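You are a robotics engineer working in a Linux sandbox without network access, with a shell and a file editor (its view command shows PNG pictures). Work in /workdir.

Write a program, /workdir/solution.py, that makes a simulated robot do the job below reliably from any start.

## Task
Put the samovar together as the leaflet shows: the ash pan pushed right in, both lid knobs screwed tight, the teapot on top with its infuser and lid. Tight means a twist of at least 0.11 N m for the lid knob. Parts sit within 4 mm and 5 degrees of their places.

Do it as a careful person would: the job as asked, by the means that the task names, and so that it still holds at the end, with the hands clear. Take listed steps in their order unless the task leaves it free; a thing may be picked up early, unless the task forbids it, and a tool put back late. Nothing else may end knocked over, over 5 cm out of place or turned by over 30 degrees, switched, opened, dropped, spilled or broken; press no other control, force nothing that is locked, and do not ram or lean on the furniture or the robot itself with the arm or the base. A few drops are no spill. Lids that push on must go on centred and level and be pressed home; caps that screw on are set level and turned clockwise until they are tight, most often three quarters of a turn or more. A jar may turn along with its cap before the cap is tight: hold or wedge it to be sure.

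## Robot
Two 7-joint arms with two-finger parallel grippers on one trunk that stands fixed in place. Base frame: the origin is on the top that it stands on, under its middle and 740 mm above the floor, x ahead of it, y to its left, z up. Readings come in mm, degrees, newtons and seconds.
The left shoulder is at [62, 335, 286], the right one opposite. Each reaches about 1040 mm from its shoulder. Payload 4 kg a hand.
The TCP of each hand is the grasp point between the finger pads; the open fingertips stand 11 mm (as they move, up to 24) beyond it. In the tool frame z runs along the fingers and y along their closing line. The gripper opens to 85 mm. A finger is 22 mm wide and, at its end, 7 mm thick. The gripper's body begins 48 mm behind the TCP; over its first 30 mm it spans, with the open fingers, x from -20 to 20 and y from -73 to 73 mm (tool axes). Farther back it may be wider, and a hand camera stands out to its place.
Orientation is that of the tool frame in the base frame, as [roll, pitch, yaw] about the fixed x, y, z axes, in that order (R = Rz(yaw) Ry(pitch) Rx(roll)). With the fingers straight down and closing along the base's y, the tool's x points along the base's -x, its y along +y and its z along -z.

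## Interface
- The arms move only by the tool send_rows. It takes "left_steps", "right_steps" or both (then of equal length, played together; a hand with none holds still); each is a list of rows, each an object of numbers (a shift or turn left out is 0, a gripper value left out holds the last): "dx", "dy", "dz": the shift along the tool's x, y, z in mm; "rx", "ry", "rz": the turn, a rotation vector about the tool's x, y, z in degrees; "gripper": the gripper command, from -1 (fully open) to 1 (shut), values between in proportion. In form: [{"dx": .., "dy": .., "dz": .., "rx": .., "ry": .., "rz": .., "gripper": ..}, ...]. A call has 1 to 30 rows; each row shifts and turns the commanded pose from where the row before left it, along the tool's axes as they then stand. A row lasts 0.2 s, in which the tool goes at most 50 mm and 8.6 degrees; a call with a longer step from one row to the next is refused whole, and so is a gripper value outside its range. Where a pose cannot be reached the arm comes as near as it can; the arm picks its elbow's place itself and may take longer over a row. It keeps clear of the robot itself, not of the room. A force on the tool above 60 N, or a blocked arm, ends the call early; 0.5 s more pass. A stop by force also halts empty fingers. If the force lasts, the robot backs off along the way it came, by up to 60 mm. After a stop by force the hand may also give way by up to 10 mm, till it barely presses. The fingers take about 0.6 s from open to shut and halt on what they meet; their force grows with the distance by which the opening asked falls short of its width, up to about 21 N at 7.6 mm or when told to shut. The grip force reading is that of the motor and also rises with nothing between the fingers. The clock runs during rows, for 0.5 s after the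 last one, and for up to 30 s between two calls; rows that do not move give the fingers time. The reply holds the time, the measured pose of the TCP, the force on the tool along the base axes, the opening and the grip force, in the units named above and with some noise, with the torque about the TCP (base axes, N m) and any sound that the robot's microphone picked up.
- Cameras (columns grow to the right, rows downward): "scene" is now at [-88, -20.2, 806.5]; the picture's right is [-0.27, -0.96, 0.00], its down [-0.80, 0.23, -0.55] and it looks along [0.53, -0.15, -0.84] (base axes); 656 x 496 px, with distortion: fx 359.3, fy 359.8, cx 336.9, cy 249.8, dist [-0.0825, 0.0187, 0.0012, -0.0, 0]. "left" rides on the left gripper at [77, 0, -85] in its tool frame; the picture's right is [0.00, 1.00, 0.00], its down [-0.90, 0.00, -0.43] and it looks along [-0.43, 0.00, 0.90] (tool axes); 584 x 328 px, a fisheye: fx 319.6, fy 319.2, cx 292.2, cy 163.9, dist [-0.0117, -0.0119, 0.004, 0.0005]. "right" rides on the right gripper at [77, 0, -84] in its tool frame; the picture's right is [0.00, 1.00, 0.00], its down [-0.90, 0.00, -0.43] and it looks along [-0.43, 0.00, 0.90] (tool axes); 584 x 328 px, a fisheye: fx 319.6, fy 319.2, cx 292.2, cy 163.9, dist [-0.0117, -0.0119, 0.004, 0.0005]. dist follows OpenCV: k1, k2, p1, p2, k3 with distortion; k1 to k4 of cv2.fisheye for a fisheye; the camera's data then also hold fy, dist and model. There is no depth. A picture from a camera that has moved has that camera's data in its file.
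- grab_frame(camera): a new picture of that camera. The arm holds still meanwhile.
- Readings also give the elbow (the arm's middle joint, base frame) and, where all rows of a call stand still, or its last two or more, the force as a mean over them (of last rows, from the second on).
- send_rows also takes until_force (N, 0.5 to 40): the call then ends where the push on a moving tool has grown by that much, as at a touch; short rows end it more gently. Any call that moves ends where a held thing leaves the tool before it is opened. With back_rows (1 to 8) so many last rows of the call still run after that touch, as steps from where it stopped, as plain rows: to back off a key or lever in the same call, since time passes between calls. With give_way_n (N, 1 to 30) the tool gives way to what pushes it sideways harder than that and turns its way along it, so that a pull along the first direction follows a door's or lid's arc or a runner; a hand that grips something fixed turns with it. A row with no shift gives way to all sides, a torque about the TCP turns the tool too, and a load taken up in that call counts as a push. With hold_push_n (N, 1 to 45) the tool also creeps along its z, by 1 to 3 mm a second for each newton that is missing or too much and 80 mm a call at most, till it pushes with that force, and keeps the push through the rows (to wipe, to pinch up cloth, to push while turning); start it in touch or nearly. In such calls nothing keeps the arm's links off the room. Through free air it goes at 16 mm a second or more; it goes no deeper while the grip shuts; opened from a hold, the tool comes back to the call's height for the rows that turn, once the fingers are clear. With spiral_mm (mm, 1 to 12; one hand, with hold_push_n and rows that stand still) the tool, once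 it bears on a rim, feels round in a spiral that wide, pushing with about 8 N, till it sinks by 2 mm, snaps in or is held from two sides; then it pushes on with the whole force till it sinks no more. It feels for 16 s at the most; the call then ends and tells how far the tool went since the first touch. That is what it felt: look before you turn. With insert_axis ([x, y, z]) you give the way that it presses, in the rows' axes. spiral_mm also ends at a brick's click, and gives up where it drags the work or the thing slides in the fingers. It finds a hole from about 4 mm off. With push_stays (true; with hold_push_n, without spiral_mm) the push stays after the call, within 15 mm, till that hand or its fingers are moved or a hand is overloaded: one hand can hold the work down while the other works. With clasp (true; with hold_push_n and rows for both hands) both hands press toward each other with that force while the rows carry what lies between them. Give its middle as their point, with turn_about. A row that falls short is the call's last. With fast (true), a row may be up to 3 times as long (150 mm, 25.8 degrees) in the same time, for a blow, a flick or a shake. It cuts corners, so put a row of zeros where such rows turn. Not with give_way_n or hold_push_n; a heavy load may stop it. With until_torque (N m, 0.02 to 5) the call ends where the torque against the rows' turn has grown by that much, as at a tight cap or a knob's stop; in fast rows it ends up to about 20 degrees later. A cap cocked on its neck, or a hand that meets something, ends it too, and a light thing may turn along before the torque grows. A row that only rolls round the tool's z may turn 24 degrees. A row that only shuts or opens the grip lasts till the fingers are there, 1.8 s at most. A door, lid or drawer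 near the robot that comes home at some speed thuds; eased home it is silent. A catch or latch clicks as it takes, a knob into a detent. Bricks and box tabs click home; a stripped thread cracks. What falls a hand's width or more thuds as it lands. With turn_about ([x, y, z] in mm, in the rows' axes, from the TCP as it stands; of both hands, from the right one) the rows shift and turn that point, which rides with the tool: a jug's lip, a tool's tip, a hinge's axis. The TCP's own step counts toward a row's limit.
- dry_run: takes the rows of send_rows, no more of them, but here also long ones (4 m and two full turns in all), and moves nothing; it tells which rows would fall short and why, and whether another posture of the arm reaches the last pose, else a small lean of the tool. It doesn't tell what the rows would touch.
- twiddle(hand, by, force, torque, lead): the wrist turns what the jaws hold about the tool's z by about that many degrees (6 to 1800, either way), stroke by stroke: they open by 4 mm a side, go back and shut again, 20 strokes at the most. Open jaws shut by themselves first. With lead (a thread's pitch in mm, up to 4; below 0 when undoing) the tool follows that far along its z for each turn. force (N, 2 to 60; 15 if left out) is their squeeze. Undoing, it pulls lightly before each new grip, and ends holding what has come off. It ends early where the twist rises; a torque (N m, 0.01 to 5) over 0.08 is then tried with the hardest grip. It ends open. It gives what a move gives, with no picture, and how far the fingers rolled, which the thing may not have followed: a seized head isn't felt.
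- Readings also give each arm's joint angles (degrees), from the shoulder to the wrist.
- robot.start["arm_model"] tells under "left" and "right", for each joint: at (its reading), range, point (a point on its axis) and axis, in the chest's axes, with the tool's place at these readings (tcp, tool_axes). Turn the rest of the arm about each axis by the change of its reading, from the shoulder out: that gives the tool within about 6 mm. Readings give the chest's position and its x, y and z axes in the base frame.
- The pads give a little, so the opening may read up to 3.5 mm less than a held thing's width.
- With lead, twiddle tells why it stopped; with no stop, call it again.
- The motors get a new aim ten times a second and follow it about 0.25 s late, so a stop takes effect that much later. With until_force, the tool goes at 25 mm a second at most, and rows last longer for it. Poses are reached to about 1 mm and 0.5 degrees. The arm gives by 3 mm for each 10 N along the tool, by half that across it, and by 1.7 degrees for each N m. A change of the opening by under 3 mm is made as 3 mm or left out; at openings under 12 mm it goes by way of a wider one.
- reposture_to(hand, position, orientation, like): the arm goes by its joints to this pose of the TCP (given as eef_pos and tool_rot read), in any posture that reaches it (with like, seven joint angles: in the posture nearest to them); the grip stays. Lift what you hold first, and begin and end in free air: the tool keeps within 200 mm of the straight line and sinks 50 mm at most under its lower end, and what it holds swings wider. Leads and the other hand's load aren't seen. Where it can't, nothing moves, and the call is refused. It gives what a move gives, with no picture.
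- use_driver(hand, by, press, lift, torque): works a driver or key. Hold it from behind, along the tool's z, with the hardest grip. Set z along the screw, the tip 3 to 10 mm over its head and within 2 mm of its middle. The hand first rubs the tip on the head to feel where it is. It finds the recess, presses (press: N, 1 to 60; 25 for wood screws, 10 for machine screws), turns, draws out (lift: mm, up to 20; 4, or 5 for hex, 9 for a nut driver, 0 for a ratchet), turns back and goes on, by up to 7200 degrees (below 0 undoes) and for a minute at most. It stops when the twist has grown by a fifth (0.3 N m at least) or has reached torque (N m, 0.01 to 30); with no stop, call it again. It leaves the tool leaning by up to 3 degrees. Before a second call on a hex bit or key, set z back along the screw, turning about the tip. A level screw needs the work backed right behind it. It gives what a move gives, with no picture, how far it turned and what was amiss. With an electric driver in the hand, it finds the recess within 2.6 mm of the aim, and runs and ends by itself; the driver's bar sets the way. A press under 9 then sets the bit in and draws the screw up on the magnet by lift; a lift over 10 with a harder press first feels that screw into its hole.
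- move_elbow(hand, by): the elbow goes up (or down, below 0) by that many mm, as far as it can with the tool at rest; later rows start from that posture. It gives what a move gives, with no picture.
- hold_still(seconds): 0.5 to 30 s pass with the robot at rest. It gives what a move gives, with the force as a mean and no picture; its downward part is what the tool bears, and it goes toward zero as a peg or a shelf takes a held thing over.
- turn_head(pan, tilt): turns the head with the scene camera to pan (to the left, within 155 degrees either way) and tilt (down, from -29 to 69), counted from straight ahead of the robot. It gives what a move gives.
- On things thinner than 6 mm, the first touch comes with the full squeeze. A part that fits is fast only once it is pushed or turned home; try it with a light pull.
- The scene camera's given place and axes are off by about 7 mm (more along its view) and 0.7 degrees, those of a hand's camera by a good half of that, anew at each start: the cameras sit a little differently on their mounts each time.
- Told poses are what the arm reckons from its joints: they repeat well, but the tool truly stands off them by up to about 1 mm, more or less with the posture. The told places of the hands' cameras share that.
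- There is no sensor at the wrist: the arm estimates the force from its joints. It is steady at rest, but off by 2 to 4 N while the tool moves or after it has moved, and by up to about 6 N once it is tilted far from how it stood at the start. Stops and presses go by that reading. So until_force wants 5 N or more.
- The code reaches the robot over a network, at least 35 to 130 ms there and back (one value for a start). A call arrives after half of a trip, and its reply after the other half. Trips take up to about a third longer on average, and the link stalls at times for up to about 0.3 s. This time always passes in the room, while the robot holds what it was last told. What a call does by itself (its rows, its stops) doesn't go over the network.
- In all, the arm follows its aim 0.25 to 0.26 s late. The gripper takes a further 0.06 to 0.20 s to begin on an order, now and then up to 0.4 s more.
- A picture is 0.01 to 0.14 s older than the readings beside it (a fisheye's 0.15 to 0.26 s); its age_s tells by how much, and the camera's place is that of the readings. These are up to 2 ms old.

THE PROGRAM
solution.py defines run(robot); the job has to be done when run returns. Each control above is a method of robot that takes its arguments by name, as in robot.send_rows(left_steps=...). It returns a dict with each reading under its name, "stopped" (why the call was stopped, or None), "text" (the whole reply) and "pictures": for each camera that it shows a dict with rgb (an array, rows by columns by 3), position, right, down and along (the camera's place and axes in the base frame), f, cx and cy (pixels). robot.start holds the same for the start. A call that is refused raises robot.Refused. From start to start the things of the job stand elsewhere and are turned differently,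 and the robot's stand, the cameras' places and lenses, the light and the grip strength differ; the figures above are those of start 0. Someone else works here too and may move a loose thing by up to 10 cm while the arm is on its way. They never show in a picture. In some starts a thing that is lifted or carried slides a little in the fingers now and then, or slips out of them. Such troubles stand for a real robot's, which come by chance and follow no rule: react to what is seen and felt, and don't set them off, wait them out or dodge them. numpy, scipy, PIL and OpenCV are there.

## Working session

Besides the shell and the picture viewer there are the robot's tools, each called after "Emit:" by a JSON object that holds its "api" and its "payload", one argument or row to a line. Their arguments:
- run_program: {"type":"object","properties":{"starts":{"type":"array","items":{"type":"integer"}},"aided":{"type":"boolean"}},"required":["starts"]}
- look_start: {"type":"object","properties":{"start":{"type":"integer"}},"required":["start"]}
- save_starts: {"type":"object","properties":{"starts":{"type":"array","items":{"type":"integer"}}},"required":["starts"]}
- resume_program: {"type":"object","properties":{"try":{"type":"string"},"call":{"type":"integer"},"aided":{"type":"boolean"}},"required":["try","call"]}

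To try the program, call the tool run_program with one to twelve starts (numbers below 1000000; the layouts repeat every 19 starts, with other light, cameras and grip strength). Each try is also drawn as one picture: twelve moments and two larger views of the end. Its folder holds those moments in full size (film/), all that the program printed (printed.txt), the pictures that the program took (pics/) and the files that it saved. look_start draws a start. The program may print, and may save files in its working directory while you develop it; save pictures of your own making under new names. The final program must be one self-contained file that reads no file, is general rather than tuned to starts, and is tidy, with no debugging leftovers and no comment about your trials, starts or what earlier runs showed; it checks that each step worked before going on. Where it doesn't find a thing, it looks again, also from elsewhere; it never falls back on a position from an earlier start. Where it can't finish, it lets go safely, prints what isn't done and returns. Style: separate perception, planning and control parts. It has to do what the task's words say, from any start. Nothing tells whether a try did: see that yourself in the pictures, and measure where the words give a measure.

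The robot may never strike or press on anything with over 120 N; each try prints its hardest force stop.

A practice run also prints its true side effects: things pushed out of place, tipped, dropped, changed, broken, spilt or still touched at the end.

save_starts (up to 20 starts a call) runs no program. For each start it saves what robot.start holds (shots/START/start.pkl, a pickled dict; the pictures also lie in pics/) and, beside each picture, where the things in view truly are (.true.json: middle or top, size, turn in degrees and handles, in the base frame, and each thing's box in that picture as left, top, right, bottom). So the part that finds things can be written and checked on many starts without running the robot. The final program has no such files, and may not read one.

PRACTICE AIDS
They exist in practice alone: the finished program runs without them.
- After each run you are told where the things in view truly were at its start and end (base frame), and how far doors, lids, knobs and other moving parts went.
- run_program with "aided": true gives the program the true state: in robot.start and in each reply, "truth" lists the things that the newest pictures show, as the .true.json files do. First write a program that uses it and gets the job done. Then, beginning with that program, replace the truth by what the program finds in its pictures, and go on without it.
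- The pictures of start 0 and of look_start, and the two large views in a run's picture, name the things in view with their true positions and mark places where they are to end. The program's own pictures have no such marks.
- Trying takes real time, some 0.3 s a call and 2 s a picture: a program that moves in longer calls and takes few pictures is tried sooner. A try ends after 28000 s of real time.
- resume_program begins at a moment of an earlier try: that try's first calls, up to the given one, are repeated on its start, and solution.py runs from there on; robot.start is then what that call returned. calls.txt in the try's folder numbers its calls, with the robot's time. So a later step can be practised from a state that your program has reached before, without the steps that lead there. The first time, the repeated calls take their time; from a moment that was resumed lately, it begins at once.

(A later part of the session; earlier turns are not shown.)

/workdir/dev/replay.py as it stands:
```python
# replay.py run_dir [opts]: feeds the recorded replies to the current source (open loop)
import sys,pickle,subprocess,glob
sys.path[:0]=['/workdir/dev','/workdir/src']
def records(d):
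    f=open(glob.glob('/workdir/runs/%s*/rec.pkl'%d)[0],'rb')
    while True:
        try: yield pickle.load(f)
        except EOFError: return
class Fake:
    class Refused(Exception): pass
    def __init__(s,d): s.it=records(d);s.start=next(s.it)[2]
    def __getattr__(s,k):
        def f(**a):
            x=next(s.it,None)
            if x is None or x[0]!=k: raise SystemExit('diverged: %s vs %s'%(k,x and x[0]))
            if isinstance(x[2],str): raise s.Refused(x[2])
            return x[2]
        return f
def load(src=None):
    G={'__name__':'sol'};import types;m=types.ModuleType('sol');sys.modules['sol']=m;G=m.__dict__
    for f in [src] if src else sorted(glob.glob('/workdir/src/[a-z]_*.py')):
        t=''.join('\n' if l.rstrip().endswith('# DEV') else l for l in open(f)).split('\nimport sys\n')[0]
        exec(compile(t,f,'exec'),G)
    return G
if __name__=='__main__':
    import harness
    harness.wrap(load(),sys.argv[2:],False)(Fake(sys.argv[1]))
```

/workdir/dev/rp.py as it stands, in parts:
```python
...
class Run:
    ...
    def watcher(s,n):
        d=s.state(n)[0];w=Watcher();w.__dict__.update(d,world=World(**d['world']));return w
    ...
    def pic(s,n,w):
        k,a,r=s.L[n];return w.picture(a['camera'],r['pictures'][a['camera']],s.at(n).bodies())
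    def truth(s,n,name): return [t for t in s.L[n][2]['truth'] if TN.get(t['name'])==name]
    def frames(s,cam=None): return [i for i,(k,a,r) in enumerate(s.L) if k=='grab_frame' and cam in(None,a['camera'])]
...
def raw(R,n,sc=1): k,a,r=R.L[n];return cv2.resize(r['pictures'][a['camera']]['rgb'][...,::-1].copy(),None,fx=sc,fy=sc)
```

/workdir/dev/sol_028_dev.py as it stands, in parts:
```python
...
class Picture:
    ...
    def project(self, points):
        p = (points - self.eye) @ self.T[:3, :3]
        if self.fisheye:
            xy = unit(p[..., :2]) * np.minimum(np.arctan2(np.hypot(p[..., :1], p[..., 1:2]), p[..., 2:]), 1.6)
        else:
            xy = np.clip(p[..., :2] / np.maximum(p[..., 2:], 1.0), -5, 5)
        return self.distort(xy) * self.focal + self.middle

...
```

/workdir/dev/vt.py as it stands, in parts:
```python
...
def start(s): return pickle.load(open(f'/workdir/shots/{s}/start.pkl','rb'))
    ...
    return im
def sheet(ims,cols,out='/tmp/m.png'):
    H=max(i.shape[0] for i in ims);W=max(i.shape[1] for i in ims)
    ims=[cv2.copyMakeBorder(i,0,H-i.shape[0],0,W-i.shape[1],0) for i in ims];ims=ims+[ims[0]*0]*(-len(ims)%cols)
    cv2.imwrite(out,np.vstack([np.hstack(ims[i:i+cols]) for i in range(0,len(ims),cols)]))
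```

```bash
cd /workdir && W=210 dev/log 028_start184 175 245 | cut -c1-190; echo; W=200 dev/log 028_start189 180 188; W=200 dev/log 028_start189 205 212
```

```text
[175 t411] samovar moved [-1.16 3.61 0.96] 0.35/0.77/0.87 <boiler [-0.6 0.8 -0.] yaw -0.9 tilt 0.0/0> 
[175 t411] inspect pan None off [-0.01 -1.45 0. -0. -0. -0.78] 0.57/0.74/0.94 0.71/0.71/0.94 <pan [-1.1 0.1 -0.4] yaw -0.7 tilt 0.0/1>
[175 t411] STATE handle
[176 t411] TAKE handle left seat lean 0 w 29.3 cost 18 [9. 36. -0. 91. 0. 53. 82.] [42. 32. 0. 91. -0. 57. 109.]
[186 t434] send left at [552.9 252.6 80.1] err [0.2 0.1 -0.3] F [-0.5 -0.7 0.1] op 43.2 
[187 t434] measure handle [552.6 251.8 23.5] 1.00/0.79/0.91 1.00/0.91/0.96 <handle [0.6 -1.2 -0.5] yaw -0.5 tilt 0.0/0>
[189 t436] send left at [552.8 251.6 52.2] err [0.2 -0.2 -0.2] F [-1.7 0.3 -1.] op 43.2 
[196 t446] in fingers handle [-0. -0.12 -0.29 0. 0. 0.] 0.88/0.64/0.97 op 29.9 <handle [-1.1 -1.3 -0.8] yaw -0.0 tilt 0.2/0>
[196 t446] samovar moved [-0.17 -0.81 0.57] 0.23/0.74/0.93 <boiler [-0.1 -0.3 -0.] yaw -0.3 tilt 0.0/0> 
[197 t448] send left at [419.3 1.4 144.6] err [0.4 -0.6 -0.4] F [-1.1 0.9 -2.6] op 29.9 
[198 t448] in fingers handle [-0. 0.08 -0.15 -0. -0. 0.] 0.88/0.73/0.96 op 29.9 <handle [-0.5 -1.4 -0.5] yaw 0.5 tilt 0.2/0>
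[198 t448] samovar moved [-0.08 -0.06 -0.04] 0.20/0.75/0.96 <boiler [-0.2 -0.4 -0.] yaw -0.4 tilt 0.0/0> 
[199 t449] send left at [418.9 1.8 141.7] err [0. -0.2 -0.3] F [-1.2 0.4 -0.2] op 29.9 
[200 t451] send left at [418.6 2. 133.] err [-0.3 -0. -0.] F [-1.3 -1.2 0.5] op 29.9 
[201 t452] send left at [418.9 1.9 122.9] err [0. -0.1 -0.1] F [-0.6 0.4 -0.3] op 29.9 
[202 t454] send left at [418.9 1.5 118.4] err [0. -0.5 5.4] F [-1.5 -2. 0.4] op 29.9 STOP
[202 t454] inserted handle short -0.6
[207 t458] samovar moved [-0.95 0.72 0.1] 0.46/0.69/0.88 <boiler [-1.3 -0.3 -0.] yaw -0.3 tilt 0.0/0> 
[207 t458] inspect handle None off [0.01 -0.46 -0. -0. 0. 0.87] 0.93/0.34/0.86 0.95/0.65/0.94 <handle [-1.8 -1.3 -0.2] yaw 1.6 tilt 0.0/0>
[207 t458] STATE insert
[208 t458] TAKE insert left seat lean 0 w 45 cost 17 [11. 58. -0. 34. 0. 88. 109.] [30. 32. 0. 61. -0. 87. 105.]
[214 t468] send left at [718.2 198.9 142.3] err [0.2 0.4 -0.3] F [-0.8 0.5 1.1] op 59.7 
[215 t468] measure insert [717.8 198.4 51.] 1.00/0.95/0.92 1.00/0.97/0.95 <insert [-0.2 -1.6 0.] yaw - tilt 0.0/0>
[217 t470] send left at [717.8 198.6 114.3] err [-0.1 0.1 -0.3] F [-1.3 1.5 1.] op 59.7 
[223 t478] in fingers insert [-0. 0.14 -0.19 0. -0. 0.] 0.95/0.87/0.93 op 43.5 <insert [-0. -1. -0.4] yaw - tilt 0.4/0>
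[223 t478] samovar moved [1.42 -1.76 -0.13] 0.79/0.81/0.94 <boiler [0.7 -1.1 -0.] yaw -0.4 tilt 0.0/0> 
[224 t480] send left at [524.2 60.3 300.1] err [-0.1 -0.5 -0.5] F [-1.3 0.1 1.3] op 43.5 
[225 t480] in fingers insert [-0. 0.02 -0.27 0. -0. 0.] 0.95/0.88/0.93 op 43.5 <insert [-0.5 -1.6 -0.3] yaw - tilt 0.4/0>
[225 t480] samovar moved [-0.37 0.7 -0.06] 0.78/0.89/0.94 <boiler [0. -0.6 -0.] yaw -0.5 tilt 0.0/0> 
[226 t480] send left at [523.9 61.6 297.1] err [0.3 0.4 -0.5] F [-1.9 0.5 -1.4] op 43.5 
[227 t482] send left at [523.3 60.9 289.] err [-0.3 -0.3 0.4] F [0. 0.9 -1.4] op 43.5 
[228 t486] send left at [523.3 61.3 209.5] err [-0.3 0.1 0.9] F [-1.7 0.3 0.1] op 43.2 
[229 t488] send left at [523.4 61. 209.5] err [-0.2 -0.2 10.9] F [-2.2 0.5 1.4] op 43.2 STOP
[230 t489] send left at [523.5 60.9 209.4] err [-0.1 -0.3 10.8] F [-1.5 -0.3 1.2] op 43.2 STOP
[232 t492] send left at [524.8 61.7 297.2] err [-0.1 0.5 -0.4] F [-2.1 -0.8 -0.6] op 43.2 
[233 t494] send left at [524.8 61.4 288.6] err [-0.1 0.2 0.] F [-1.3 -0.4 -1.3] op 43.2 
[234 t498] send left at [524.9 61.5 209.7] err [-0. 0.3 1.1] F [-1. -0.3 0.4] op 43.2 
[235 t500] send left at [524.8 61.4 209.7] err [-0.1 0.2 11.1] F [-0.8 -0.4 0.8] op 43.2 STOP
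[236 t501] send left at [524.8 61.4 209.7] err [-0.1 0.2 11.1] F [-0.7 -0.4 0.8] op 43.2 STOP
[238 t504] send left at [521.9 61.7 297.4] err [-0.4 0.5 -0.2] F [-0.8 0.9 -1.7] op 43.2 
[239 t506] send left at [522.8 61.6 288.4] err [0.5 0.4 -0.2] F [-1.2 0.7 -0.2] op 43.2 
[240 t510] send left at [522.3 61.1 209.6] err [-0. -0.1 1.] F [-1.2 -0.1 0.2] op 43.2 
[241 t512] send left at [522.5 60.9 209.6] err [0.2 -0.3 11.] F [-1. -0.5 0.8] op 43.2 STOP
[242 t513] send left at [522.5 60.9 209.6] err [0.2 -0.3 11.] F [-1.1 -0.7 1.1] op 43.2 STOP
[244 t516] send left at [523.9 63.5 297.6] err [-0.4 1.2 0.] F [-1.3 0.8 -2.2] op 43.5 
[245 t518] send left at [523.8 62.8 288.2] err [-0.5 0.5 -0.4] F [-0.8 -0.7 0.] op 43.5 

[180 t340] measure insert [454.4 -156.9 51.] 1.00/0.84/0.96 1.00/0.90/0.97 <insert [-0.6 -0.9 -0.] yaw - tilt 0.0/0>
[182 t343] send right at [454. -156.6 114.6] err [-0.5 0.2 -0.] F [-1.3 -0.5 1.6] op 59.5 
[187 t351] repo right at [314. 131.3 322.3] err [21.6 -32.8 2.5] F [-2.9 1.2 -0.2] op 0.0 stopped (right hand): the held thing left the tool; the commanded pose (array([65., 33., -0., 58., -0., 89., -
[187 t351] Trouble: stopped (right hand): the held thing left the tool; the commanded pose is now the measured one
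[187 t351] STATE insert
[188 t351] review scene changed [] missing ['insert']
[188 t351] LOOK AT [395. 80. 12.]
[209 t408] Trouble: reposture_to was refused: it found no way there; nothing moved
[209 t408] STATE insert
[210 t408] review scene changed [] missing ['insert']
[210 t408] LOOK AT [10. 360. 12.]
```

```bash
cd /workdir && grep -h "inserted" runs/02[4-8]*/trace.txt | awk '{print $5, $NF}' | sort | awk '{a[$1]=a[$1]" "$2} END{for(k in a) print k": "a[k]}'; grep -c "inserted insert" runs/*start146/trace.txt runs/*start165/trace.txt; grep -B6 "inserted insert" runs/*start146/trace.txt runs/*start165/trace.txt runs/028_start183/trace.txt | cut -c1-200; cat > /tmp/t.py <<'E'
from rp import *
R=Run('028_start184')
for n in (228,229,230,270,271,272,273):
    k,a,r=R.L[n];print(n,r['stopped'],r['left_joint angles'],r['left_elbow'],r.get('heard'),r['left_wrist_torque'])
print(R.L[229][2]['text'])
for t in R.L[225][2]['truth']: print(t)
E
dev/py /tmp/t.py
```

```text
insert:  -0.0 -0.1 -0.1 -0.1 -0.1 -0.1 -0.1 -0.1 -0.2 -0.2 -0.2 -0.2 -0.2 -0.2 -0.3 -0.3 -0.3 -0.3 -0.3 -0.4 -0.4 -0.4 -0.4 -0.6 -0.6 -0.6 -0.6 -0.7 0.0 0.0 0.0 0.0 0.3 0.3 0.3 0.4 1.0
lid:  -0.0 -0.0 -0.0 -0.0 -0.1 -0.1 -0.1 -0.1 -0.1 -0.2 -0.2 -0.2 -0.2 -0.2 -0.2 -0.3 -0.3 -0.4 -0.4 -0.4 -0.4 -0.4 -0.4 -0.4 -0.4 -0.4 -0.5 -0.5 -0.5 -0.7 0.0 0.0 0.2
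infuser:  -0.1 -0.4 -0.5 -0.6 -0.7 -0.7 -0.7 -0.8 -0.8 -0.8 -0.8 -0.9 -0.9 -0.9 -0.9 -0.9 -0.9 -0.9 -0.9 -1.0 -1.0 -1.0 -1.0 -1.0 -1.0 -1.2 -1.5 -2.2 0.5
ring:  -0.0 -0.0 -0.1 -0.1 -0.2 -0.2 -0.2 -0.2 -0.2 -0.2 -0.3 -0.3 -0.4 -0.4 -0.4 -0.6 -0.7 -0.7 -0.8 -1.1 0.0 0.0 0.0 0.0 0.1 0.1 0.1 0.2 0.2 0.3 0.3 0.5
potlid:  -0.2 -0.4 -0.6 -0.7 -0.7 -0.8 -0.8 -0.9 -0.9 -1.0 -1.0 -1.0 -1.0 -1.0 -1.0 -1.0 -1.0 -1.1 -1.1 -1.2 -1.2 -1.3 1.2 1.2 1.7 1.9 2.4
knob:  1.7 2.2 2.2 2.6 2.8 2.8 2.8 2.8 2.8 2.8 2.8 2.9 2.9 2.9 2.9 2.9 2.9 2.9 2.9 2.9 2.9 2.9 2.9 2.9 2.9 2.9 3.0 3.0 3.0 3.0 3.0 3.0 3.0 3.0 3.0 3.0 3.0 3.1 3.1 3.1 3.1 3.1 3.1 3.1 3.1 3.1 3.1 3.2 3.2 3.2 3.2 3.2 3.2 3.2 3.2 3.2 3.2 3.2 3.2 3.3 3.3 3.3 3.3 3.4 3.4 3.4 4.2 5.1 5.3 5.5
teapot:  -0.0 -0.0 -0.0 -0.1 -0.1 -0.2 -0.2 -0.2 -0.2 -0.3 -0.3 -0.3 -0.3 -0.4 -0.4 -0.5 -0.5 -0.5 -1.1 0.0 0.0 0.1 0.2 0.4 0.4 0.5 1.8 1.9 2.0 2.3
handle:  -0.0 -0.1 -0.1 -0.2 -0.2 -0.2 -0.3 -0.3 -0.3 -0.3 -0.3 -0.3 -0.3 -0.3 -0.3 -0.3 -0.4 -0.4 -0.4 -0.4 -0.4 -0.4 -0.4 -0.4 -0.5 -0.5 -0.5 -0.5 -0.5 -0.6 -0.6 -0.6 -0.6 -0.7 -0.9 -0.9 -0.9 -1.0 -1.0 -2.0 0.4
runs/025_start146/trace.txt:1
runs/026_start165/trace.txt:0
runs/025_start146/trace.txt-[192 t370 c84]   in fingers insert [ 0.   -0.14 -0.21  0.   -0.   -0.  ] 0.95/0.85/0.96 op 43.7 <insert est-true [-0.1  0.2 -0.3] yaw - tilt 0.1/0>
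runs/025_start146/trace.txt-[192 t370 c85]   samovar moved [-0.02  0.1   0.02] 0.78/0.88/0.95 <boiler est-true [0.7 0.7 0. ] yaw -0.3 tilt 0.0/0> 
runs/025_start146/trace.txt-[193 t371 c85]     send left at [520.3 144.9 297.9] err [ 0.2  0.4 -0. ] F [-1.  -1.4 -0.5] op 43.7   
runs/025_start146/trace.txt-[194 t373 c85]     send left at [520.1 144.8 288.7] err [ 0.   0.3 -0.2] F [-0.2  0.   0.1] op 43.7   
runs/025_start146/trace.txt-[195 t377 c85]     send left at [519.7 144.6 209.6] err [-0.4  0.1  0.7] F [ 1.8 -2.8 -0.2] op 43.7   
runs/025_start146/trace.txt-[196 t379 c85]     send left at [520.5 144.3 204.7] err [ 0.4 -0.2  5.8] F [-0.4 -0.3  0.6] op 43.7  stopped in row 7 (left hand): the force on the tool changed by as much 
runs/025_start146/trace.txt:[196 t379 c85]   inserted insert short -0.2
--
runs/028_start183/trace.txt-[200 t414 c326]   in fingers insert [-0.   -0.14 -1.03 -0.   -0.   -0.  ] 0.95/0.80/0.95 op 44.4 <insert est-true [-0.3  0.4 -0.3] yaw - tilt 0.0/0>
runs/028_start183/trace.txt-[200 t414 c326]   samovar moved [-0.29  0.06  0.11] 0.76/0.90/0.94 <boiler est-true [ 0.8 -0.3 -0. ] yaw 0.2 tilt 0.0/0> 
runs/028_start183/trace.txt-[201 t415 c326]     send left at [416.8 179.3 297.4] err [-0.3  0.1 -0.4] F [-0.5 -1.   0.8] op 44.4   
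runs/028_start183/trace.txt-[202 t417 c326]     send left at [417.2 179.  288.1] err [ 0.1 -0.2 -0.7] F [-0.4 -0.8  1.6] op 44.4   
runs/028_start183/trace.txt-[203 t421 c326]     send left at [417.  179.4 208.8] err [-0.1  0.2 -0. ] F [ 0.2 -1.7  1.5] op 44.4   
runs/028_start183/trace.txt-[204 t423 c326]     send left at [417.1 179.4 204.6] err [0.  0.2 5.8] F [-1.2 -1.2  5.1] op 44.4  stopped in row 6 (left hand): the force on the tool changed by as much 
runs/028_start183/trace.txt:[204 t423 c326]   inserted insert short -0.2
228 None [28.1, 35.3, -3.2, 75.3, 1.7, 69.6, 104.0] [277.0, 220.0, 628.9] None [-0.06, -0.21, 0.01]
229 stopped in row 4 (left hand): the force on the tool changed by as much as was asked; the commanded pose now lies on the row's line, as far along as the tool got [28.1, 35.4, -3.2, 75.2, 1.8, 69.7, 103.9] [277.0, 220.0, 628.9] None [-0.03, -0.23, 0.03]
230 stopped in row 5 (left hand): the force on the tool changed by as much as was asked; the commanded pose now lies on the row's line, as far along as the tool got [28.0, 35.3, -3.3, 75.4, 1.9, 69.4, 103.9] [277.0, 221.0, 630.1] None [0.05, -0.15, 0.02]
270 stopped in row 9 (left hand): the force on the tool changed by as much as was asked; the commanded pose now lies on the row's line, as far along as the tool got [22.8, 34.6, -12.9, 68.6, 7.1, 78.1, 100.2] [281.1, 242.9, 633.1] None [0.14, 0.34, -0.03]
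271 stopped in row 4 (left hand): the force on the tool changed by as much as was asked; the commanded pose now lies on the row's line, as far along as the tool got [22.6, 34.5, -13.0, 70.4, 7.3, 75.9, 100.1] [280.9, 244.1, 634.1] None [-0.07, 0.49, -0.26]
272 stopped in row 7 (left hand): the force on the tool changed by as much as was asked; the commanded pose now lies on the row's line, as far along as the tool got [22.5, 35.6, -13.1, 73.0, 7.6, 72.5, 99.8] [287.0, 242.0, 628.9] None [-0.11, 0.32, -0.18]
273 stopped in row 4 (left hand): the force on the tool changed by as much as was asked; the commanded pose now lies on the row's line, as far along as the tool got [22.5, 36.5, -13.1, 74.1, 7.9, 70.8, 99.6] [292.0, 240.1, 624.9] None [-0.2, 0.27, -0.2]
time_s: 487.9
left_eef_pos: [523.4, 61.0, 209.5]
left_tool_rot: [179.8, -0.2, -135.3]
left_contact_force: [-2.2, 0.5, 1.4]
left_wrist_torque: [-0.03, -0.23, 0.03]
left_opening: 43.2
left_grasp_force: 42.4
left_joint angles: [28.1, 35.4, -3.2, 75.2, 1.8, 69.7, 103.9]
left_elbow: [277.0, 220.0, 628.9]
right_eef_pos: [471.7, -328.8, 439.3]
right_tool_rot: [179.9, 0.2, 90.0]
right_contact_force: [0.6, -2.4, 0.2]
right_wrist_torque: [0.1, 0.24, -0.11]
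right_opening: 28.1
right_grasp_force: 0.0
right_joint angles: [-0.7, 14.0, -1.2, 66.0, 0.5, 99.9, 89.6]
right_elbow: [161.9, -337.0, 694.0]
left joints allow a turn about the tool's z of: [110.0, -320.0]
chest position: [-0.1, -0.2, 285.8]
chest axes: [[1.0, 0.0, 0.0], [0.0, 1.0, 0.0], [0.0, 0.0, 1.0]]
head pan, tilt: [12.4, 55.3]
stopped in row 4 (left hand): the force on the tool changed by as much as was asked; the commanded pose now lies on the row's line, as far along as the tool got
{'name': 'samovar boiler', 'centre': [487.0, 41.0, 90.0], 'size': [229.0, 144.0, 180.0], 'yaw': 30.0, 'tilt': 0, 'foot_top_z': [0.0, 180.0]}
{'name': 'ash pan', 'centre': [554.0, 9.0, 30.0], 'size': [58.0, 105.0, 28.0], 'yaw': 29.0, 'tilt': 1, 'foot_top_z': [14.0, 45.0]}
{'name': 'tap handle', 'centre': [420.0, 3.0, 90.0], 'size': [16.0, 30.0, 47.0], 'yaw': 29.0, 'tilt': 0, 'foot_top_z': [66.0, 113.0]}
{'name': 'charcoal insert', 'centre': [525.0, 62.0, 237.0], 'size': [45.0, 45.0, 102.0], 'yaw': 180.0, 'tilt': 0, 'foot_top_z': [186.0, 288.0]}
{'name': 'boiler lid', 'centre': [895.0, 110.0, 16.0], 'size': [144.0, 144.0, 32.0], 'yaw': -143.0, 'tilt': 0, 'foot_top_z': [0.0, 32.0]}
{'name': 'teapot ring', 'centre': [285.0, 291.0, 16.0], 'size': [58.0, 58.0, 32.0], 'yaw': 91.0, 'tilt': 0, 'foot_top_z': [0.0, 32.0]}
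{'name': 'enamel teapot', 'centre': [273.0, 58.0, 36.0], 'size': [146.0, 80.0, 72.0], 'yaw': 75.0, 'tilt': 0, 'foot_top_z': [0.0, 72.0]}
{'name': 'tea infuser', 'centre': [269.0, 197.0, 26.0], 'size': [52.0, 52.0, 51.0], 'yaw': -96.0, 'tilt': 0, 'foot_top_z': [0.0, 51.0]}
{'name': 'teapot lid', 'centre': [156.0, 253.0, 16.0], 'size': [52.0, 52.0, 31.0], 'yaw': 0.0, 'tilt': 0, 'foot_top_z': [0.0, 31.0]}
{'name': 'lid knob', 'centre': [681.0, 435.0, 11.0], 'size': [22.0, 22.0, 33.0], 'yaw': 124.0, 'tilt': 90, 'foot_top_z': [-3.0, 26.0]}
{'name': 'lid knob', 'centre': [620.0, 393.0, 11.0], 'size': [22.0, 22.0, 33.0], 'yaw': 110.0, 'tilt': 90, 'foot_top_z': [0.0, 22.0]}
{'name': 'samovar leaflet', 'centre': [325.0, -192.0, 133.0], 'size': [420.0, 193.0, 265.0], 'yaw': -172.0, 'tilt': 0, 'foot_top_z': [0.0, 265.0]}
{'name': 'small parts block', 'centre': [718.0, 341.0, 15.0], 'size': [160.0, 44.0, 30.0], 'yaw': -175.0, 'tilt': 0, 'foot_top_z': [0.0, 30.0]}
```

```bash
cd /workdir && sed -n 226,232p runs/028_start184/calls.txt | cut -c1-150; cat > solution.py <<'E'
def run(robot):
    print(robot.start['left_eef_pos'],robot.start['left_opening'])
    for c in ('left','scene'):
        r=robot.grab_frame(camera=c)
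        for t in r['truth']:
            if t['name'] in('charcoal insert','samovar boiler'): print(t)
    raise SystemError('probe only')
E
```

```text
226 480.5 s send_rows
227 482.3 s send_rows
228 486.5 s send_rows
229 487.9 s send_rows
230 489.3 s send_rows
231 491.7 s send_rows
232 492.5 s send_rows
```

Emit:
{"api": "resume_program", "payload": {
  "try": "028_start184",
  "call": 229,
  "aided": true
}}

```text
start 184: the program crashed; ended at 488 s after 2 calls; force stops 0; side effects: st insert is still touched; picture: runs/029_start184/film.png
truly, at the start (base frame, mm): samovar boiler middle [479.0, 126.0, 90.0], turned 4.0 degrees; ash pan middle [443.0, 273.0, 14.0], turned -62.0 degrees; tap handle middle [552.0, 253.0, 24.0], turned 89.0 degrees; charcoal insert middle [718.0, 200.0, 51.0], turned -165.0 degrees; boiler lid middle [895.0, 110.0, 16.0], turned -143.0 degrees; teapot ring middle [285.0, 291.0, 16.0], turned 91.0 degrees; enamel teapot middle [273.0, 58.0, 36.0], turned 75.0 degrees; tea infuser middle [269.0, 197.0, 26.0], turned -96.0 degrees; teapot lid middle [156.0, 253.0, 16.0], turned 0.0 degrees; lid knob middle [681.0, 435.0, 11.0], turned 124.0 degrees; lid knob middle [620.0, 393.0, 11.0], turned 110.0 degrees; samovar leaflet middle [325.0, -192.0, 133.0], turned -172.0 degrees
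truly, at the end (base frame, mm): samovar boiler middle [487.0, 41.0, 90.0], turned 30.0 degrees; ash pan middle [554.0, 9.0, 30.0], turned 29.0 degrees; tap handle middle [420.0, 3.0, 90.0], turned 29.0 degrees; charcoal insert middle [524.0, 62.0, 141.0], turned 180.0 degrees; boiler lid middle [895.0, 110.0, 16.0], turned -143.0 degrees; teapot ring middle [285.0, 291.0, 16.0], turned 91.0 degrees; enamel teapot middle [273.0, 58.0, 36.0], turned 75.0 degrees; tea infuser middle [269.0, 197.0, 26.0], turned -96.0 degrees; teapot lid middle [156.0, 253.0, 16.0], turned 0.0 degrees; lid knob middle [681.0, 435.0, 11.0], turned 124.0 degrees; lid knob middle [620.0, 393.0, 11.0], turned 110.0 degrees; samovar leaflet middle [325.0, -192.0, 133.0], turned -172.0 degrees; small parts block middle [718.0, 341.0, 15.0], turned -175.0 degrees
[523.5, 61.0, 209.7] 43.2
{'name': 'samovar boiler', 'centre': [487.0, 41.0, 90.0], 'size': [229.0, 144.0, 180.0], 'yaw': 30.0, 'tilt': 0, 'foot_top_z': [0.0, 180.0]}
{'name': 'charcoal insert', 'centre': [524.0, 62.0, 141.0], 'size': [45.0, 45.0, 102.0], 'yaw': 180.0, 'tilt': 0, 'foot_top_z': [90.0, 192.0]}
{'name': 'samovar boiler', 'centre': [487.0, 41.0, 90.0], 'size': [229.0, 144.0, 180.0], 'yaw': 30.0, 'tilt': 0, 'foot_top_z': [0.0, 180.0]}
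{'name': 'charcoal insert', 'centre': [524.0, 62.0, 141.0], 'size': [45.0, 45.0, 102.0], 'yaw': 180.0, 'tilt': 0, 'foot_top_z': [90.0, 192.0]}
Traceback (most recent call last):
  File "solution.py", line 7, in run
    raise SystemError('probe only')
SystemError: probe only
```

```bash
cd /workdir && cp dev/sol_028_dev.py solution.py; cat > /tmp/t.py <<'E'
from rp import *
R=Run('028_start189');ims=[]
for n in R.frames():
    if 187<n<256:
        t=R.truth(n,'insert');print(n,R.L[n][1],t)
        if t:
            w=R.watcher(n);p=R.pic(n,w);uv=p.project(np.array([t[0]['centre']]))[0];im=raw(R,n)
            x,y=np.ravel(uv)[:2].astype(int);h=80 if p.camera!='scene' else 40
            im=cv2.copyMakeBorder(im,200,200,200,200,0)[y+200-h:y+200+h,x+200-h:x+200+h]
            im=cv2.resize(im,(300,300));cv2.putText(im,str(n),(5,20),0,0.7,(0,255,0),2);ims.append(im)
ims=ims[:12]+[np.zeros_like(ims[0])]*(12-len(ims[:12]))
cv2.imwrite('/tmp/m.png',np.vstack([np.hstack(ims[i:i+4]) for i in (0,4,8)]))
E
dev/py /tmp/t.py | cut -c1-170
```

```text
188 {'camera': 'scene'} [{'name': 'charcoal insert', 'centre': [337.0, 170.0, 121.0], 'size': [45.0, 45.0, 102.0], 'yaw': -128.0, 'tilt': 7, 'foot_top_z': [67.0, 176.0]}]
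190 {'camera': 'right'} [{'name': 'charcoal insert', 'centre': [337.0, 170.0, 121.0], 'size': [45.0, 45.0, 102.0], 'yaw': -128.0, 'tilt': 7, 'foot_top_z': [67.0, 176.0]}]
193 {'camera': 'right'} [{'name': 'charcoal insert', 'centre': [337.0, 170.0, 121.0], 'size': [45.0, 45.0, 102.0], 'yaw': -128.0, 'tilt': 7, 'foot_top_z': [67.0, 176.0]}]
198 {'camera': 'left'} [{'name': 'charcoal insert', 'centre': [337.0, 170.0, 121.0], 'size': [45.0, 45.0, 102.0], 'yaw': -128.0, 'tilt': 7, 'foot_top_z': [67.0, 176.0]}]
200 {'camera': 'left'} [{'name': 'charcoal insert', 'centre': [337.0, 170.0, 121.0], 'size': [45.0, 45.0, 102.0], 'yaw': -128.0, 'tilt': 7, 'foot_top_z': [67.0, 176.0]}]
204 {'camera': 'right'} [{'name': 'charcoal insert', 'centre': [337.0, 170.0, 121.0], 'size': [45.0, 45.0, 102.0], 'yaw': -128.0, 'tilt': 7, 'foot_top_z': [67.0, 176.0]}]Traceback (most recent call last):
  File "/tmp/t.py", line 10, in <module>
    im=cv2.resize(im,(300,300));cv2.putText(im,str(n),(5,20),0,0.7,(0,255,0),2);ims.append(im)
cv2.error: OpenCV(4.12.0) /io/opencv/modules/imgproc/src/resize.cpp:4208: error: (-215:Assertion failed) !ssize.empty() in function 'resize'
```

```bash
cd /workdir && cat src/f_vision.py
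```

```text
from e_camera import *  # DEV


class Faces:
    """Samples of one thing's surface that a picture should show, and the share of the thing that they are."""

    def __init__(self, picture, things, name):
        shape, T = SHAPES[kind_of(name)], things[name]
        corners = picture.project(apply(T, shape.skin))
        low, high = corners.min(0) - 2, corners.max(0) + 2
        self.step = max(1.0, np.sqrt(np.prod(high - low) / 1000))
        pixels = np.mgrid[low[0]:high[0]:self.step, low[1]:high[1]:self.step].reshape(2, -1).T
        rays = picture.rays(pixels)
        depth, material, _ = shape.cast(apply(inverse(T), picture.eye), rays @ T[:3, :3])
        hit = np.flatnonzero(np.isfinite(depth))
        others = {each: pose for each, pose in things.items() if each != name}
        seen = hit[(cast_all(others, picture.eye, rays[hit])[0] > depth[hit] - 2) & picture.shows_at(pixels[hit], depth[hit])]
        self.points, self.pixels = picture.eye + rays[seen] * depth[seen, None], pixels[seen]
        self.material, self.share = material[seen], len(seen) / max(len(hit), 1)
        self.area = len(seen) * self.step ** 2


class Edges:
    """Samples of one thing's edges that a picture should show."""

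    def __init__(self, picture, things, name, spacing=None):
        shape, T, eye = SHAPES[kind_of(name)], things[name], picture.eye
        size = picture.pixel_size(apply(T, shape.centre))
        points, tangents = shape.edges(apply(inverse(T), eye), size * (spacing or np.clip(shape.radius / size / 20, 1.5, 4)))
        points, tangents = apply(T, points), tangents @ T[:3, :3].T
        sides = np.cross(unit(points - eye), tangents)
        keep = picture.shows(points) & (np.linalg.norm(sides, axis=1) > 0.3)
        points, tangents, sides = points[keep], tangents[keep], unit(sides[keep])
        rays = unit(np.vstack([unit(points - eye) + way * sides for way in (-3e-4, 3e-4)]))
        depth, material, normal, _ = (np.array(np.split(each, 2)) for each in cast_all(things, eye, rays))
        depth = depth - np.linalg.norm(points - eye, axis=1)
        sharp = (np.abs(depth[0] - depth[1]) > 3) | (material[0] != material[1])
        keep = (depth.max(0) > -1.5) & (np.abs(depth.min(0)) < 5) & (sharp | (np.sum(normal[0] * normal[1], 1) < 0.7))
        self.materials, self.worth = material[:, keep], np.where(sharp, CONTRAST[material[0], material[1]], 0.15)[keep]
        self.lay(picture, points[keep], tangents[keep])

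    def lay(self, picture, points, tangents):
        """Finds where the samples lie in the picture and how they run there."""
        self.picture, self.points, self.pixels = picture, points, picture.project(points)
        sides = unit(np.cross(points - picture.eye, tangents))
        self.along = unit(picture.project(points + 0.01 * tangents) - self.pixels)
        across = (picture.project(points + 0.01 * sides) - self.pixels) / 0.01
        across -= self.along * np.sum(across * self.along, 1, keepdims=True)
        self.across, self.slopes = unit(across), sides * np.linalg.norm(across, axis=1, keepdims=True)
        self.direction = np.round(np.arctan2(across[:, 1], across[:, 0]) * 6 / np.pi).astype(int) % 6

    def matches(self, reach):
        """Where steps in colour lie across each sample, in pixels, and how much each looks like that edge."""
        picture, s = self.picture, np.arange(-reach - 1.5, reach + 1.51, 0.5)
        line = self.pixels[:, None] + self.across[:, None] * s[:, None]
        lines = np.array([sample(picture.light, line + k * self.along[:, None]) for k in (-1, 0, 1)])
        light = lines.mean(0)
        step = np.linalg.norm(light[:, 2:] - light[:, :-2], axis=2)
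        slant = np.linalg.norm(lines[2] - lines[0], axis=2)[:, 3:-3] / 2
        before, peak, after = step[:, 1:-3], step[:, 2:-2], step[:, 3:-1]
        strength = (peak - slant) / (light[:, 3:-3].mean(2) + 0.005) ** 0.55
        shown = picture.shows_at(line[:, 3:-3], np.linalg.norm(self.points - picture.eye, axis=1)[:, None])
        strength *= (peak >= before) & (peak > after) & shown
        tint = sample(picture.tints, line)
        colours = suits(tint[:, :-6], self.materials[0, :, None]) + suits(tint[:, 6:], self.materials[1, :, None])
        offsets = s[3:-3] + np.clip(0.25 * (before - after) / np.minimum(before - 2 * peak + after, -1e-9), -0.3, 0.3)
        return offsets, np.clip((strength - 0.03) / 0.2, 0, 2) ** 0.7 * (0.3 + 0.35 * colours)

    def rates(self, pivot):
        """How many pixels the samples move for each shift and turn of the pivot's frame."""
        turning = np.radians(np.cross(self.points - pivot[:3, 3], self.slopes))
        return np.hstack([self.slopes @ pivot[:3, :3], turning @ pivot[:3, :3]])


class PadEdges(Edges):
    """Samples of the edges of the finger pads, as the hand's own camera sees them."""

    def __init__(self, picture):
        lines = PAD_LINES + (0, picture.opening / 2, finger_tip(picture.opening))
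        lines = apply(picture.tool, np.vstack([lines, lines * (1, -1, 1)]))
        points, tangents = along_lines(lines, 1.0)
        self.materials, self.worth = np.full((2, len(points)), ANY), np.ones(len(points))
        self.lay(picture.unmasked(), points, tangents)


@dataclass
class Group:
    """Things that move as one, and how far they may be off in shifts and turns of the pivot's frame."""
    names: list
    pivot: np.ndarray
    freedom: tuple
    focus: float = np.inf  # edges farther than this from the pivot count little


def screw(x):
    return pose(x[:3], Rotation.from_rotvec(x[3:], degrees=True).as_matrix())


def adjust(pictures, things, groups, reaches=(5, 2.5), mount=np.zeros(6)):
    """Moves the first group, and the others within it, till their edges lie on those in the pictures.

    Given a freedom, the camera's mount moves too.
    """
    spread, start, whole = np.concatenate([*(group.freedom for group in groups), mount]) + 1e-4, things, groups[0]
    x, mounted = np.zeros(len(spread)), [picture.T for picture in pictures]
    for reach in reaches:
        rows = []
        for picture, name in itertools.product(pictures, whole.names):
            edges = Edges(picture, things, name)
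            J = np.hstack([*(edges.rates(group.pivot) * (name in group.names) for group in groups), -edges.rates(picture.T)])
            found, strength = edges.matches(reach)
            near = np.exp(-np.sum((edges.points - whole.pivot[:3, 3]) ** 2, 1) / whole.focus ** 2)
            rows.append((J, found + (J @ x)[:, None], strength, edges.worth * (0.05 + near)))
        for picture in (picture for picture in pictures if mount.any() and picture.tool is not None):
            edges = PadEdges(picture)
            J = np.hstack([np.zeros((len(edges.points), len(x) - 6)), -edges.rates(picture.T)])
            found, strength = edges.matches(min(reach, 3))
            found, strength = (np.pad(each, ((0, 0), (0, rows[0][1].shape[1] - strength.shape[1]))) for each in
                               np.broadcast_arrays(found, strength))
            rows.append((J, found + (J @ x)[:, None], strength, edges.worth))
        J, offsets, strengths, worth = map(np.concatenate, zip(*rows))
        for width in np.geomspace(reach * 0.7, 0.6, 10):
            odds = strengths * np.exp(-0.5 * ((offsets - (J @ x)[:, None]) / width) ** 2)
            odds *= (worth / (odds.sum(1) + 0.15))[:, None]
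            x = np.linalg.solve(J.T @ (J * odds.sum(1)[:, None]) + np.diag(spread ** -2.0), J.T @ np.sum(odds * offsets, 1))
        things = dict(start)
        for group, motion in reversed(list(zip(groups, x.reshape(-1, 6)))):
            things.update({name: group.pivot @ screw(motion) @ inverse(group.pivot) @ things[name] for name in group.names})
        for picture, T in zip(pictures, mounted):
            picture.T = T @ screw(x[-6:])
    return things


@dataclass
class Verdict:
    """How much of a thing is in view, and how well its edges and colours agree with the picture."""
    share: float
    edges: float
    colours: float
    area: float = 1e-3  # in pixels

    @property
    def quality(self):
        return self.edges * self.colours

    @property
    def refuted(self):
        """Colours count for little where little shows, as that lies in the shade or the glow of what hides the rest."""
        return self.edges * self.colours ** min(1, self.share / 0.6) < 0.35

    @property
    def found(self):
        return self.share > 0.35 and self.quality > 0.5 + 0.15 * (1 - self.share)


def judge(picture, things, name):
    faces, edges = Faces(picture, things, name), Edges(picture, things, name)
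    if len(faces.points) < 10 or len(edges.points) < 10:
        return Verdict(0.0, 0.0, 0.0)
    offsets, strengths = edges.matches(2.0)
    support = np.minimum(2 * strengths, 1) * np.exp(-0.5 * (offsets / 1.2) ** 2)
    colours = suits(sample(picture.tints, faces.pixels), faces.material)
    return Verdict(faces.share, np.average(support.max(1), weights=edges.worth), colours.mean(), faces.area)


def judge_together(picture, things, names):
    verdicts = np.array([astuple(judge(picture, things, name)) for name in names])
    alone = {name: things[name] for name in names}
    whole = sum(Faces(picture.unmasked(), alone, name).area for name in names)
    area = verdicts[:, 3]
    return Verdict(area.sum() / (whole + 1), *np.average(verdicts[:, 1:3], 0, area), area.sum())


def best_fit(pictures, things, name, trials, enough=1.0):
    """Fits a thing from several starts, each with a handicap, a pose and a group; returns the best merit and its pose."""
    best = -1.0, None
    for handicap, T, group in trials:
        if best[0] < enough - handicap:
            fitted = adjust(pictures, {**things, name: T}, [group], (7, 3, 2))
            verdicts = [judge(picture, fitted, name) for picture in pictures]
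            merit = np.average([each.quality for each in verdicts], weights=[each.share + 1e-3 for each in verdicts]) - handicap
            best = max(best, (merit, fitted[name]), key=first)
    return best


def edge_maps(picture):
    """For each of six directions and each pixel, what speaks for an edge."""
    smooth = cv2.GaussianBlur(picture.rgb, (0, 0), 0.7)
    dx, dy = (cv2.Sobel(smooth, -1, *way, scale=1 / 8) / (smooth.mean(2, keepdims=True) + 0.2) for way in ((1, 0), (0, 1)))
    steps = [np.abs(dx * np.cos(a) + dy * np.sin(a)).max(2) for a in np.arange(6, dtype=np.float32) * np.pi / 6]
    return np.array([cv2.GaussianBlur(np.clip(18 * (step - across) - 0.2, 0, 1.3), (0, 0), 0.8) - 0.25
                     for step, across in zip(steps, steps[3:] + steps[:3])])


def shift_to_pads(pictures):
    """The shift of a hand's camera, in its own frame, with which the pads are where its pictures show them."""
    picture, edges = pictures[0], PadEdges(pictures[0])
    maps = np.sum([edge_maps(each) for each in pictures], 0)
    shifts = np.mgrid[-10:10.1:0.8, -10:10.1:0.8, -15:15.1:1.5].reshape(3, -1).T
    pixels = picture.project(edges.points - (shifts @ picture.T[:3, :3].T)[:, None])
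    scores = sum(sample(maps[i], pixels[:, edges.direction == i]).sum(1) for i in range(6))
    return pose(shifts[scores.argmax()])


SEEDS = dict(boiler=2, lid=2, infuser=8, knob=5, handle=5)


class Evidence:
    """For each pixel, what speaks for each material and for edges of six directions, beyond the things known."""

    def __init__(self, picture, world):
        self.picture = picture
        self.likely = np.array([likelihood(picture.tints, material) for material in range(ANY)])
        self.known = np.logaddexp(self.likely[TABLE], -2.5)
        T, half = world.table
        top = apply(T, np.mgrid[-1:1:40j, -1:1:40j, 0:1].reshape(3, -1).T * [*(half - 8), 0])
        self.clear = picture.open & picture.silhouette([top])
        self.steps, self.stack = edge_maps(picture), None
        for name, T in in_sight(world.things):
            self.explain(name, T)

    def explain(self, name, T):
        covered = self.picture.outline_of(SHAPES[kind_of(name)], T, 1)
        if name == "block":
            self.known[covered] = np.logaddexp(self.likely[WOOD][covered], -2.5)
            self.steps[:, covered] *= 0.5
        else:
            self.clear &= ~covered
        self.stack = None

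    def at(self, channels, pixels):
        if self.stack is None:
            self.stack = np.concatenate([np.clip((self.likely - self.known) / 2, -1, 1), self.steps]) * self.clear
            self.stack[[STEEL, CREAM]] = 0
            self.stack[:, [0, -1]] = self.stack[:, :, [0, -1]] = 0
        height, width = self.clear.shape
        columns, rows = (np.clip(pixels[..., i] + 0.5, 0, end - 1).astype(np.int32) for i, end in enumerate((width, height)))
        return self.stack.ravel()[(channels * height + rows) * width + columns]

    def samples(self, things):
        """Points on the faces and edges of these things, what should show there, and how much that counts."""
        picture, samples = self.picture.unmasked(), []
        for name in things:
            faces = Faces(picture, things, name)
            edges, plain = Edges(picture, things, name, 1.5 * faces.step), faces.material < ANY
            samples += [(faces.points[plain], faces.material[plain], np.full(plain.sum(), faces.step ** 2)),
                        (edges.points, ANY + edges.direction, 5 * edges.worth * faces.step)]
        return map(np.concatenate, zip(*samples))

    def outskirts(self, samovar):
        """The score of what stands out from the boiler's round body."""
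        points, channels, weights = self.samples(samovar)
        beyond = np.linalg.norm((points - samovar["boiler"][:3, 3])[:, :2], axis=1) > 76
        return self.at(channels, self.picture.project(points)) @ (weights * beyond)

    def slide_group(self, things, step, count):
        """The best of the shifts of these things that lie on a level grid, after its score."""
        picture, (points, channels, weights) = self.picture, self.samples(things)
        offsets = step * np.mgrid[-count:count + 1, -count:count + 1].reshape(2, -1).T
        pixels = picture.project(points)
        rates = np.array([(picture.project(points + axis) - pixels).ravel() for axis in (X, Y)])
        scores = self.at(channels, pixels + (offsets @ rates).reshape(len(offsets), -1, 2)) @ weights
        return scores.max(), np.append(offsets[scores.argmax()], 0)

    def slide(self, kind, T, step, count):
        """The best of the poses that lie on a level grid about T, after its score."""
        score, offset = self.slide_group({kind: T}, step, count)
        return score, moved(T, offset)

    def best_near(self, kind, rest, spot):
        """The best pose of a part that rests in that way near a spot on its floor, after its score."""
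        shape, size, upright = SHAPES[kind], self.picture.pixel_size(spot), rest[0] % 180 == rest[1] % 180 == 0
        period = 360 if not upright else 0 if REPEATS[kind] == ROUND else 360 / REPEATS[kind]
        span = 0.6 * shape.radius + 6
        step, bulky = max(1.3 * size, span / 10), upright and kind in ("boiler", "lid", "teapot")
        rounds = [(np.arange(0, period, 60 if bulky else 20), step, int(span / step) + 1), ([-7, 0, 7], step / 2.5, 4)]
        rounds += [(np.arange(0, period, 10), step / 6, 1)] * bulky + [([-3, 0, 3], step / 6, 3)]
        score, T = 0.0, resting(kind, rest, spot[0], spot[1], 0, spot[2])
        for yaws, step, count in rounds:
            about = pose(T[:3, 3] if bulky else apply(T, shape.centre))
            tries = [self.slide(kind, about @ turn(Z, yaw) @ inverse(about) @ T, step, count) for yaw in (yaws if period else [0])]
            score, T = max(tries, key=first)
            if score < 0:
                break
        return score, T

    def grounded(self, kind, T, floor):
        """The pose moved along the line of sight till the part touches that floor."""
        ray = apply(T, SHAPES[kind].centre) - self.picture.eye
        return moved(T, ray * (floor - apply(T, SHAPES[kind].hull)[:, 2].min()) / ray[2])

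    def tip_to_fit(self, kind, T, floor):
        """Tips a part this way and that for as long as its score grows; returns the score and the pose."""
        best, centre, size = (-np.inf, T), pose(SHAPES[kind].centre), self.picture.pixel_size(T[:3, 3])
        for angle in (12, 12, 8, 8, 5, 3):
            tipped = [best[1] @ centre @ turn(axis, sense * angle) @ inverse(centre) for axis in (X, Y, Z) for sense in (1, -1)]
            best = max([best] + [self.slide(kind, self.grounded(kind, each, floor), size, 4) for each in tipped], key=first)
        return best

    def seeds(self, kind, world):
        """Spots on the table or the block where the part's colours gather."""
        shape, (T, half), cell = SHAPES[kind], world.table, 4.0
        grid = apply(T, np.mgrid[-half[0]:half[0]:cell, -half[1]:half[1]:cell, 0:1].transpose(1, 2, 3, 0)[:, :, 0])
        grid[..., 2] = world.floor(grid)
        pixels = self.picture.project(grid + shape.centre[2] * Z)
        signs = np.maximum(0, np.max([self.at(material, pixels) for material in SIGNS[kind]], 0))
        busy = np.maximum(0, np.max([self.at(ANY + direction, pixels) for direction in range(6)], 0))
        signs, busy = (ndimage.gaussian_filter(each, shape.radius / cell / 3.5) for each in (signs, busy))
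        signs *= np.minimum(1, 12 * busy)
        peaks = (signs == ndimage.maximum_filter(signs, int(1.5 * shape.radius / cell) | 1)) & (signs > 0.05)
        return grid[peaks][np.argsort(-signs[peaks])]


def best_facing(evidences, world, boiler):
    """The boiler's pose, turned so that its tap and its plinth are where the pictures show them."""
    def score(T):
        return sum(each.outskirts(world.samovar(T)) * each.picture.pixel_size(T[:3, 3]) for each in evidences)

    return max((boiler @ turn(Z, yaw) for yaw in range(0, 360, 4)), key=score)


def level_group(world, name, slack=8.0, yaw=10.0):
    """A thing on its own, free to shift and turn on its floor."""
    return Group([name], pose(world.middle(name)), (slack, slack, 0, 0, 0, yaw))


def resting_poses(evidence, world, name, spot, rests):
    """Yields the poses that fit best for a thing that rests near a spot in one of these ways."""
    kind, picture = kind_of(name), evidence.picture
    for rest, floor in itertools.product(rests, world.floors_about(spot, 20)):
        score, T = evidence.best_near(kind, rest, picture.on_level(picture.project(spot), floor))
        for flip in FLIPS.get(kind, [0]) if score > 0 else []:
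            there = world.changed(**{name: T @ turn(Z, flip)})
            yield adjust([picture], there.things, [level_group(there, name)], (4, 2))[name]


def leaning_poses(evidence, world, name, spot):
    """Yields the poses that fit best for a part that lies anyhow near a spot."""
    kind = kind_of(name)
    rough = sorted((evidence.best_near(kind, rest, spot) for rest in RESTS[kind] + all_rests(kind)), key=first)[-6:]
    for _, T in sorted((evidence.tip_to_fit(kind, T, spot[2]) for score, T in rough if score > 0), key=first)[-3:]:
        there = world.changed(**{name: T})
        yield adjust([evidence.picture], there.things, [Group([name], pose(there.middle(name)), (3, 3, 0.5, 4, 4, 4))], (5, 3, 2))[name]


def discover(picture, world, names, fallen=()):
    """Looks all over the table for these things, and returns the poses of those that it finds."""
    evidence, found, world = Evidence(picture, world), {}, world.changed()

    def appraise(name, poses, handicap=0.0):
        for T in poses:
            verdict = judge(picture, {**world.things, name: T}, name)
            verdict.edges -= handicap
            if verdict.found and world.has_place(name, T):
                yield verdict.quality, T

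    def candidates(name):
        kind, offers = kind_of(name), []
        spots = evidence.seeds(kind, world)[:SEEDS.get(kind, 3)]
        for spot in spots:
            offers += appraise(name, resting_poses(evidence, world, name, spot, RESTS[kind][:None if kind in (*fallen, "knob") else 1]))
        for spot in spots[:2] if kind in fallen and kind in GRIPS and picture.camera != "scene" else ():
            if all(quality < 0.72 for quality, _ in offers):
                offers += appraise(name, leaning_poses(evidence, world, name, spot), 0.08)
        return [(evidence.slide(kind, T, 0.0, 0)[0] * quality ** 2, name, T) for quality, T in offers]

    for batch in (["boiler"], ["lid", "block", "teapot"], ["ring", "potlid", "pan", "insert"], ["infuser", "knob", "handle"]):
        for _ in range(2):
            wanted = {kind_of(name): name for name in reversed(names) if kind_of(name) in batch and name not in found}
            offers = sorted((offer for name in wanted.values() for offer in candidates(name)), key=first, reverse=True)
            for _, name, T in offers:
                if name not in found and world.has_place(name, T):
                    found[name] = world.things[name] = T
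                    evidence.explain(name, T)
            if not offers:
                break
    return found


def find_leaflet(pictures, world):
    """Where the leaflet's rows of drawings match best: how many of the twelve do, and its pose."""
    panels = np.array([(x, y, 0) for y in (220, 131, 40) for x in (-147, -49, 49, 147)])
    hues = np.array([1, 1, 1, 1, 1, 1, 1, 1, -1, -1, 1, 1])
    marks = apply(LEAFLET_FACE, panels[:, None] + [(-8, -8, 0), (8, -8, 0), (0, 8, 0), (-44, 0, 0), (44, 0, 0)])
    layers = []
    for picture in pictures:
        shown = picture.open & ~np.any([picture.outline_of(SHAPES[kind_of(name)], T, 2) for name, T in in_sight(world.things)
                                        if name != "leaflet"], 0)
        layers.append(np.dstack([picture.tints[..., 0], suits(picture.tints, CREAM), shown]).astype(np.float32))

    def match(spots, R):
        scores = []
        for picture, layer in zip(pictures, layers):
            red, paper, shown = np.moveaxis(sample(layer, picture.project(spots[:, None, None] + marks @ R.T)), -1, 0)
            ink = np.clip(hues * (red[..., :3].mean(-1) - red[..., 3:].mean(-1)) / (0.09 + 0.04 * hues), 0, 1)
            facing = (picture.eye - spots - R @ LEAFLET_FACE[:3, 3]) @ R @ LEAFLET_FACE[:3, 2] > 30
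            scores.append((1.5 * ink * paper[..., 3:].min(-1) - 0.5) * shown.min(-1) * facing[:, None])
        total = np.sum(scores, (0, 2))
        return total.max(), np.max(scores, 0)[total.argmax()].sum(), pose(spots[total.argmax()], R)

    T, half = world.table
    back = np.mgrid[100 - half[0]:half[0] - 100:16, 0:half[1] - 60:16, 0:1].reshape(3, -1).T
    best = max((match(apply(T, back * side), T[:3, :3] @ rotation(Z, 90 - 90 * side + yaw))
                for side in (1, -1) for yaw in range(-42, 43, 6)), key=first)[2]
    near = np.mgrid[-20:21:4, -20:21:4, 0:1].reshape(3, -1).T + best[:3, 3]
    return max((match(near, best[:3, :3] @ rotation(Z, yaw)) for yaw in range(-6, 7)), key=first)[1:]
```

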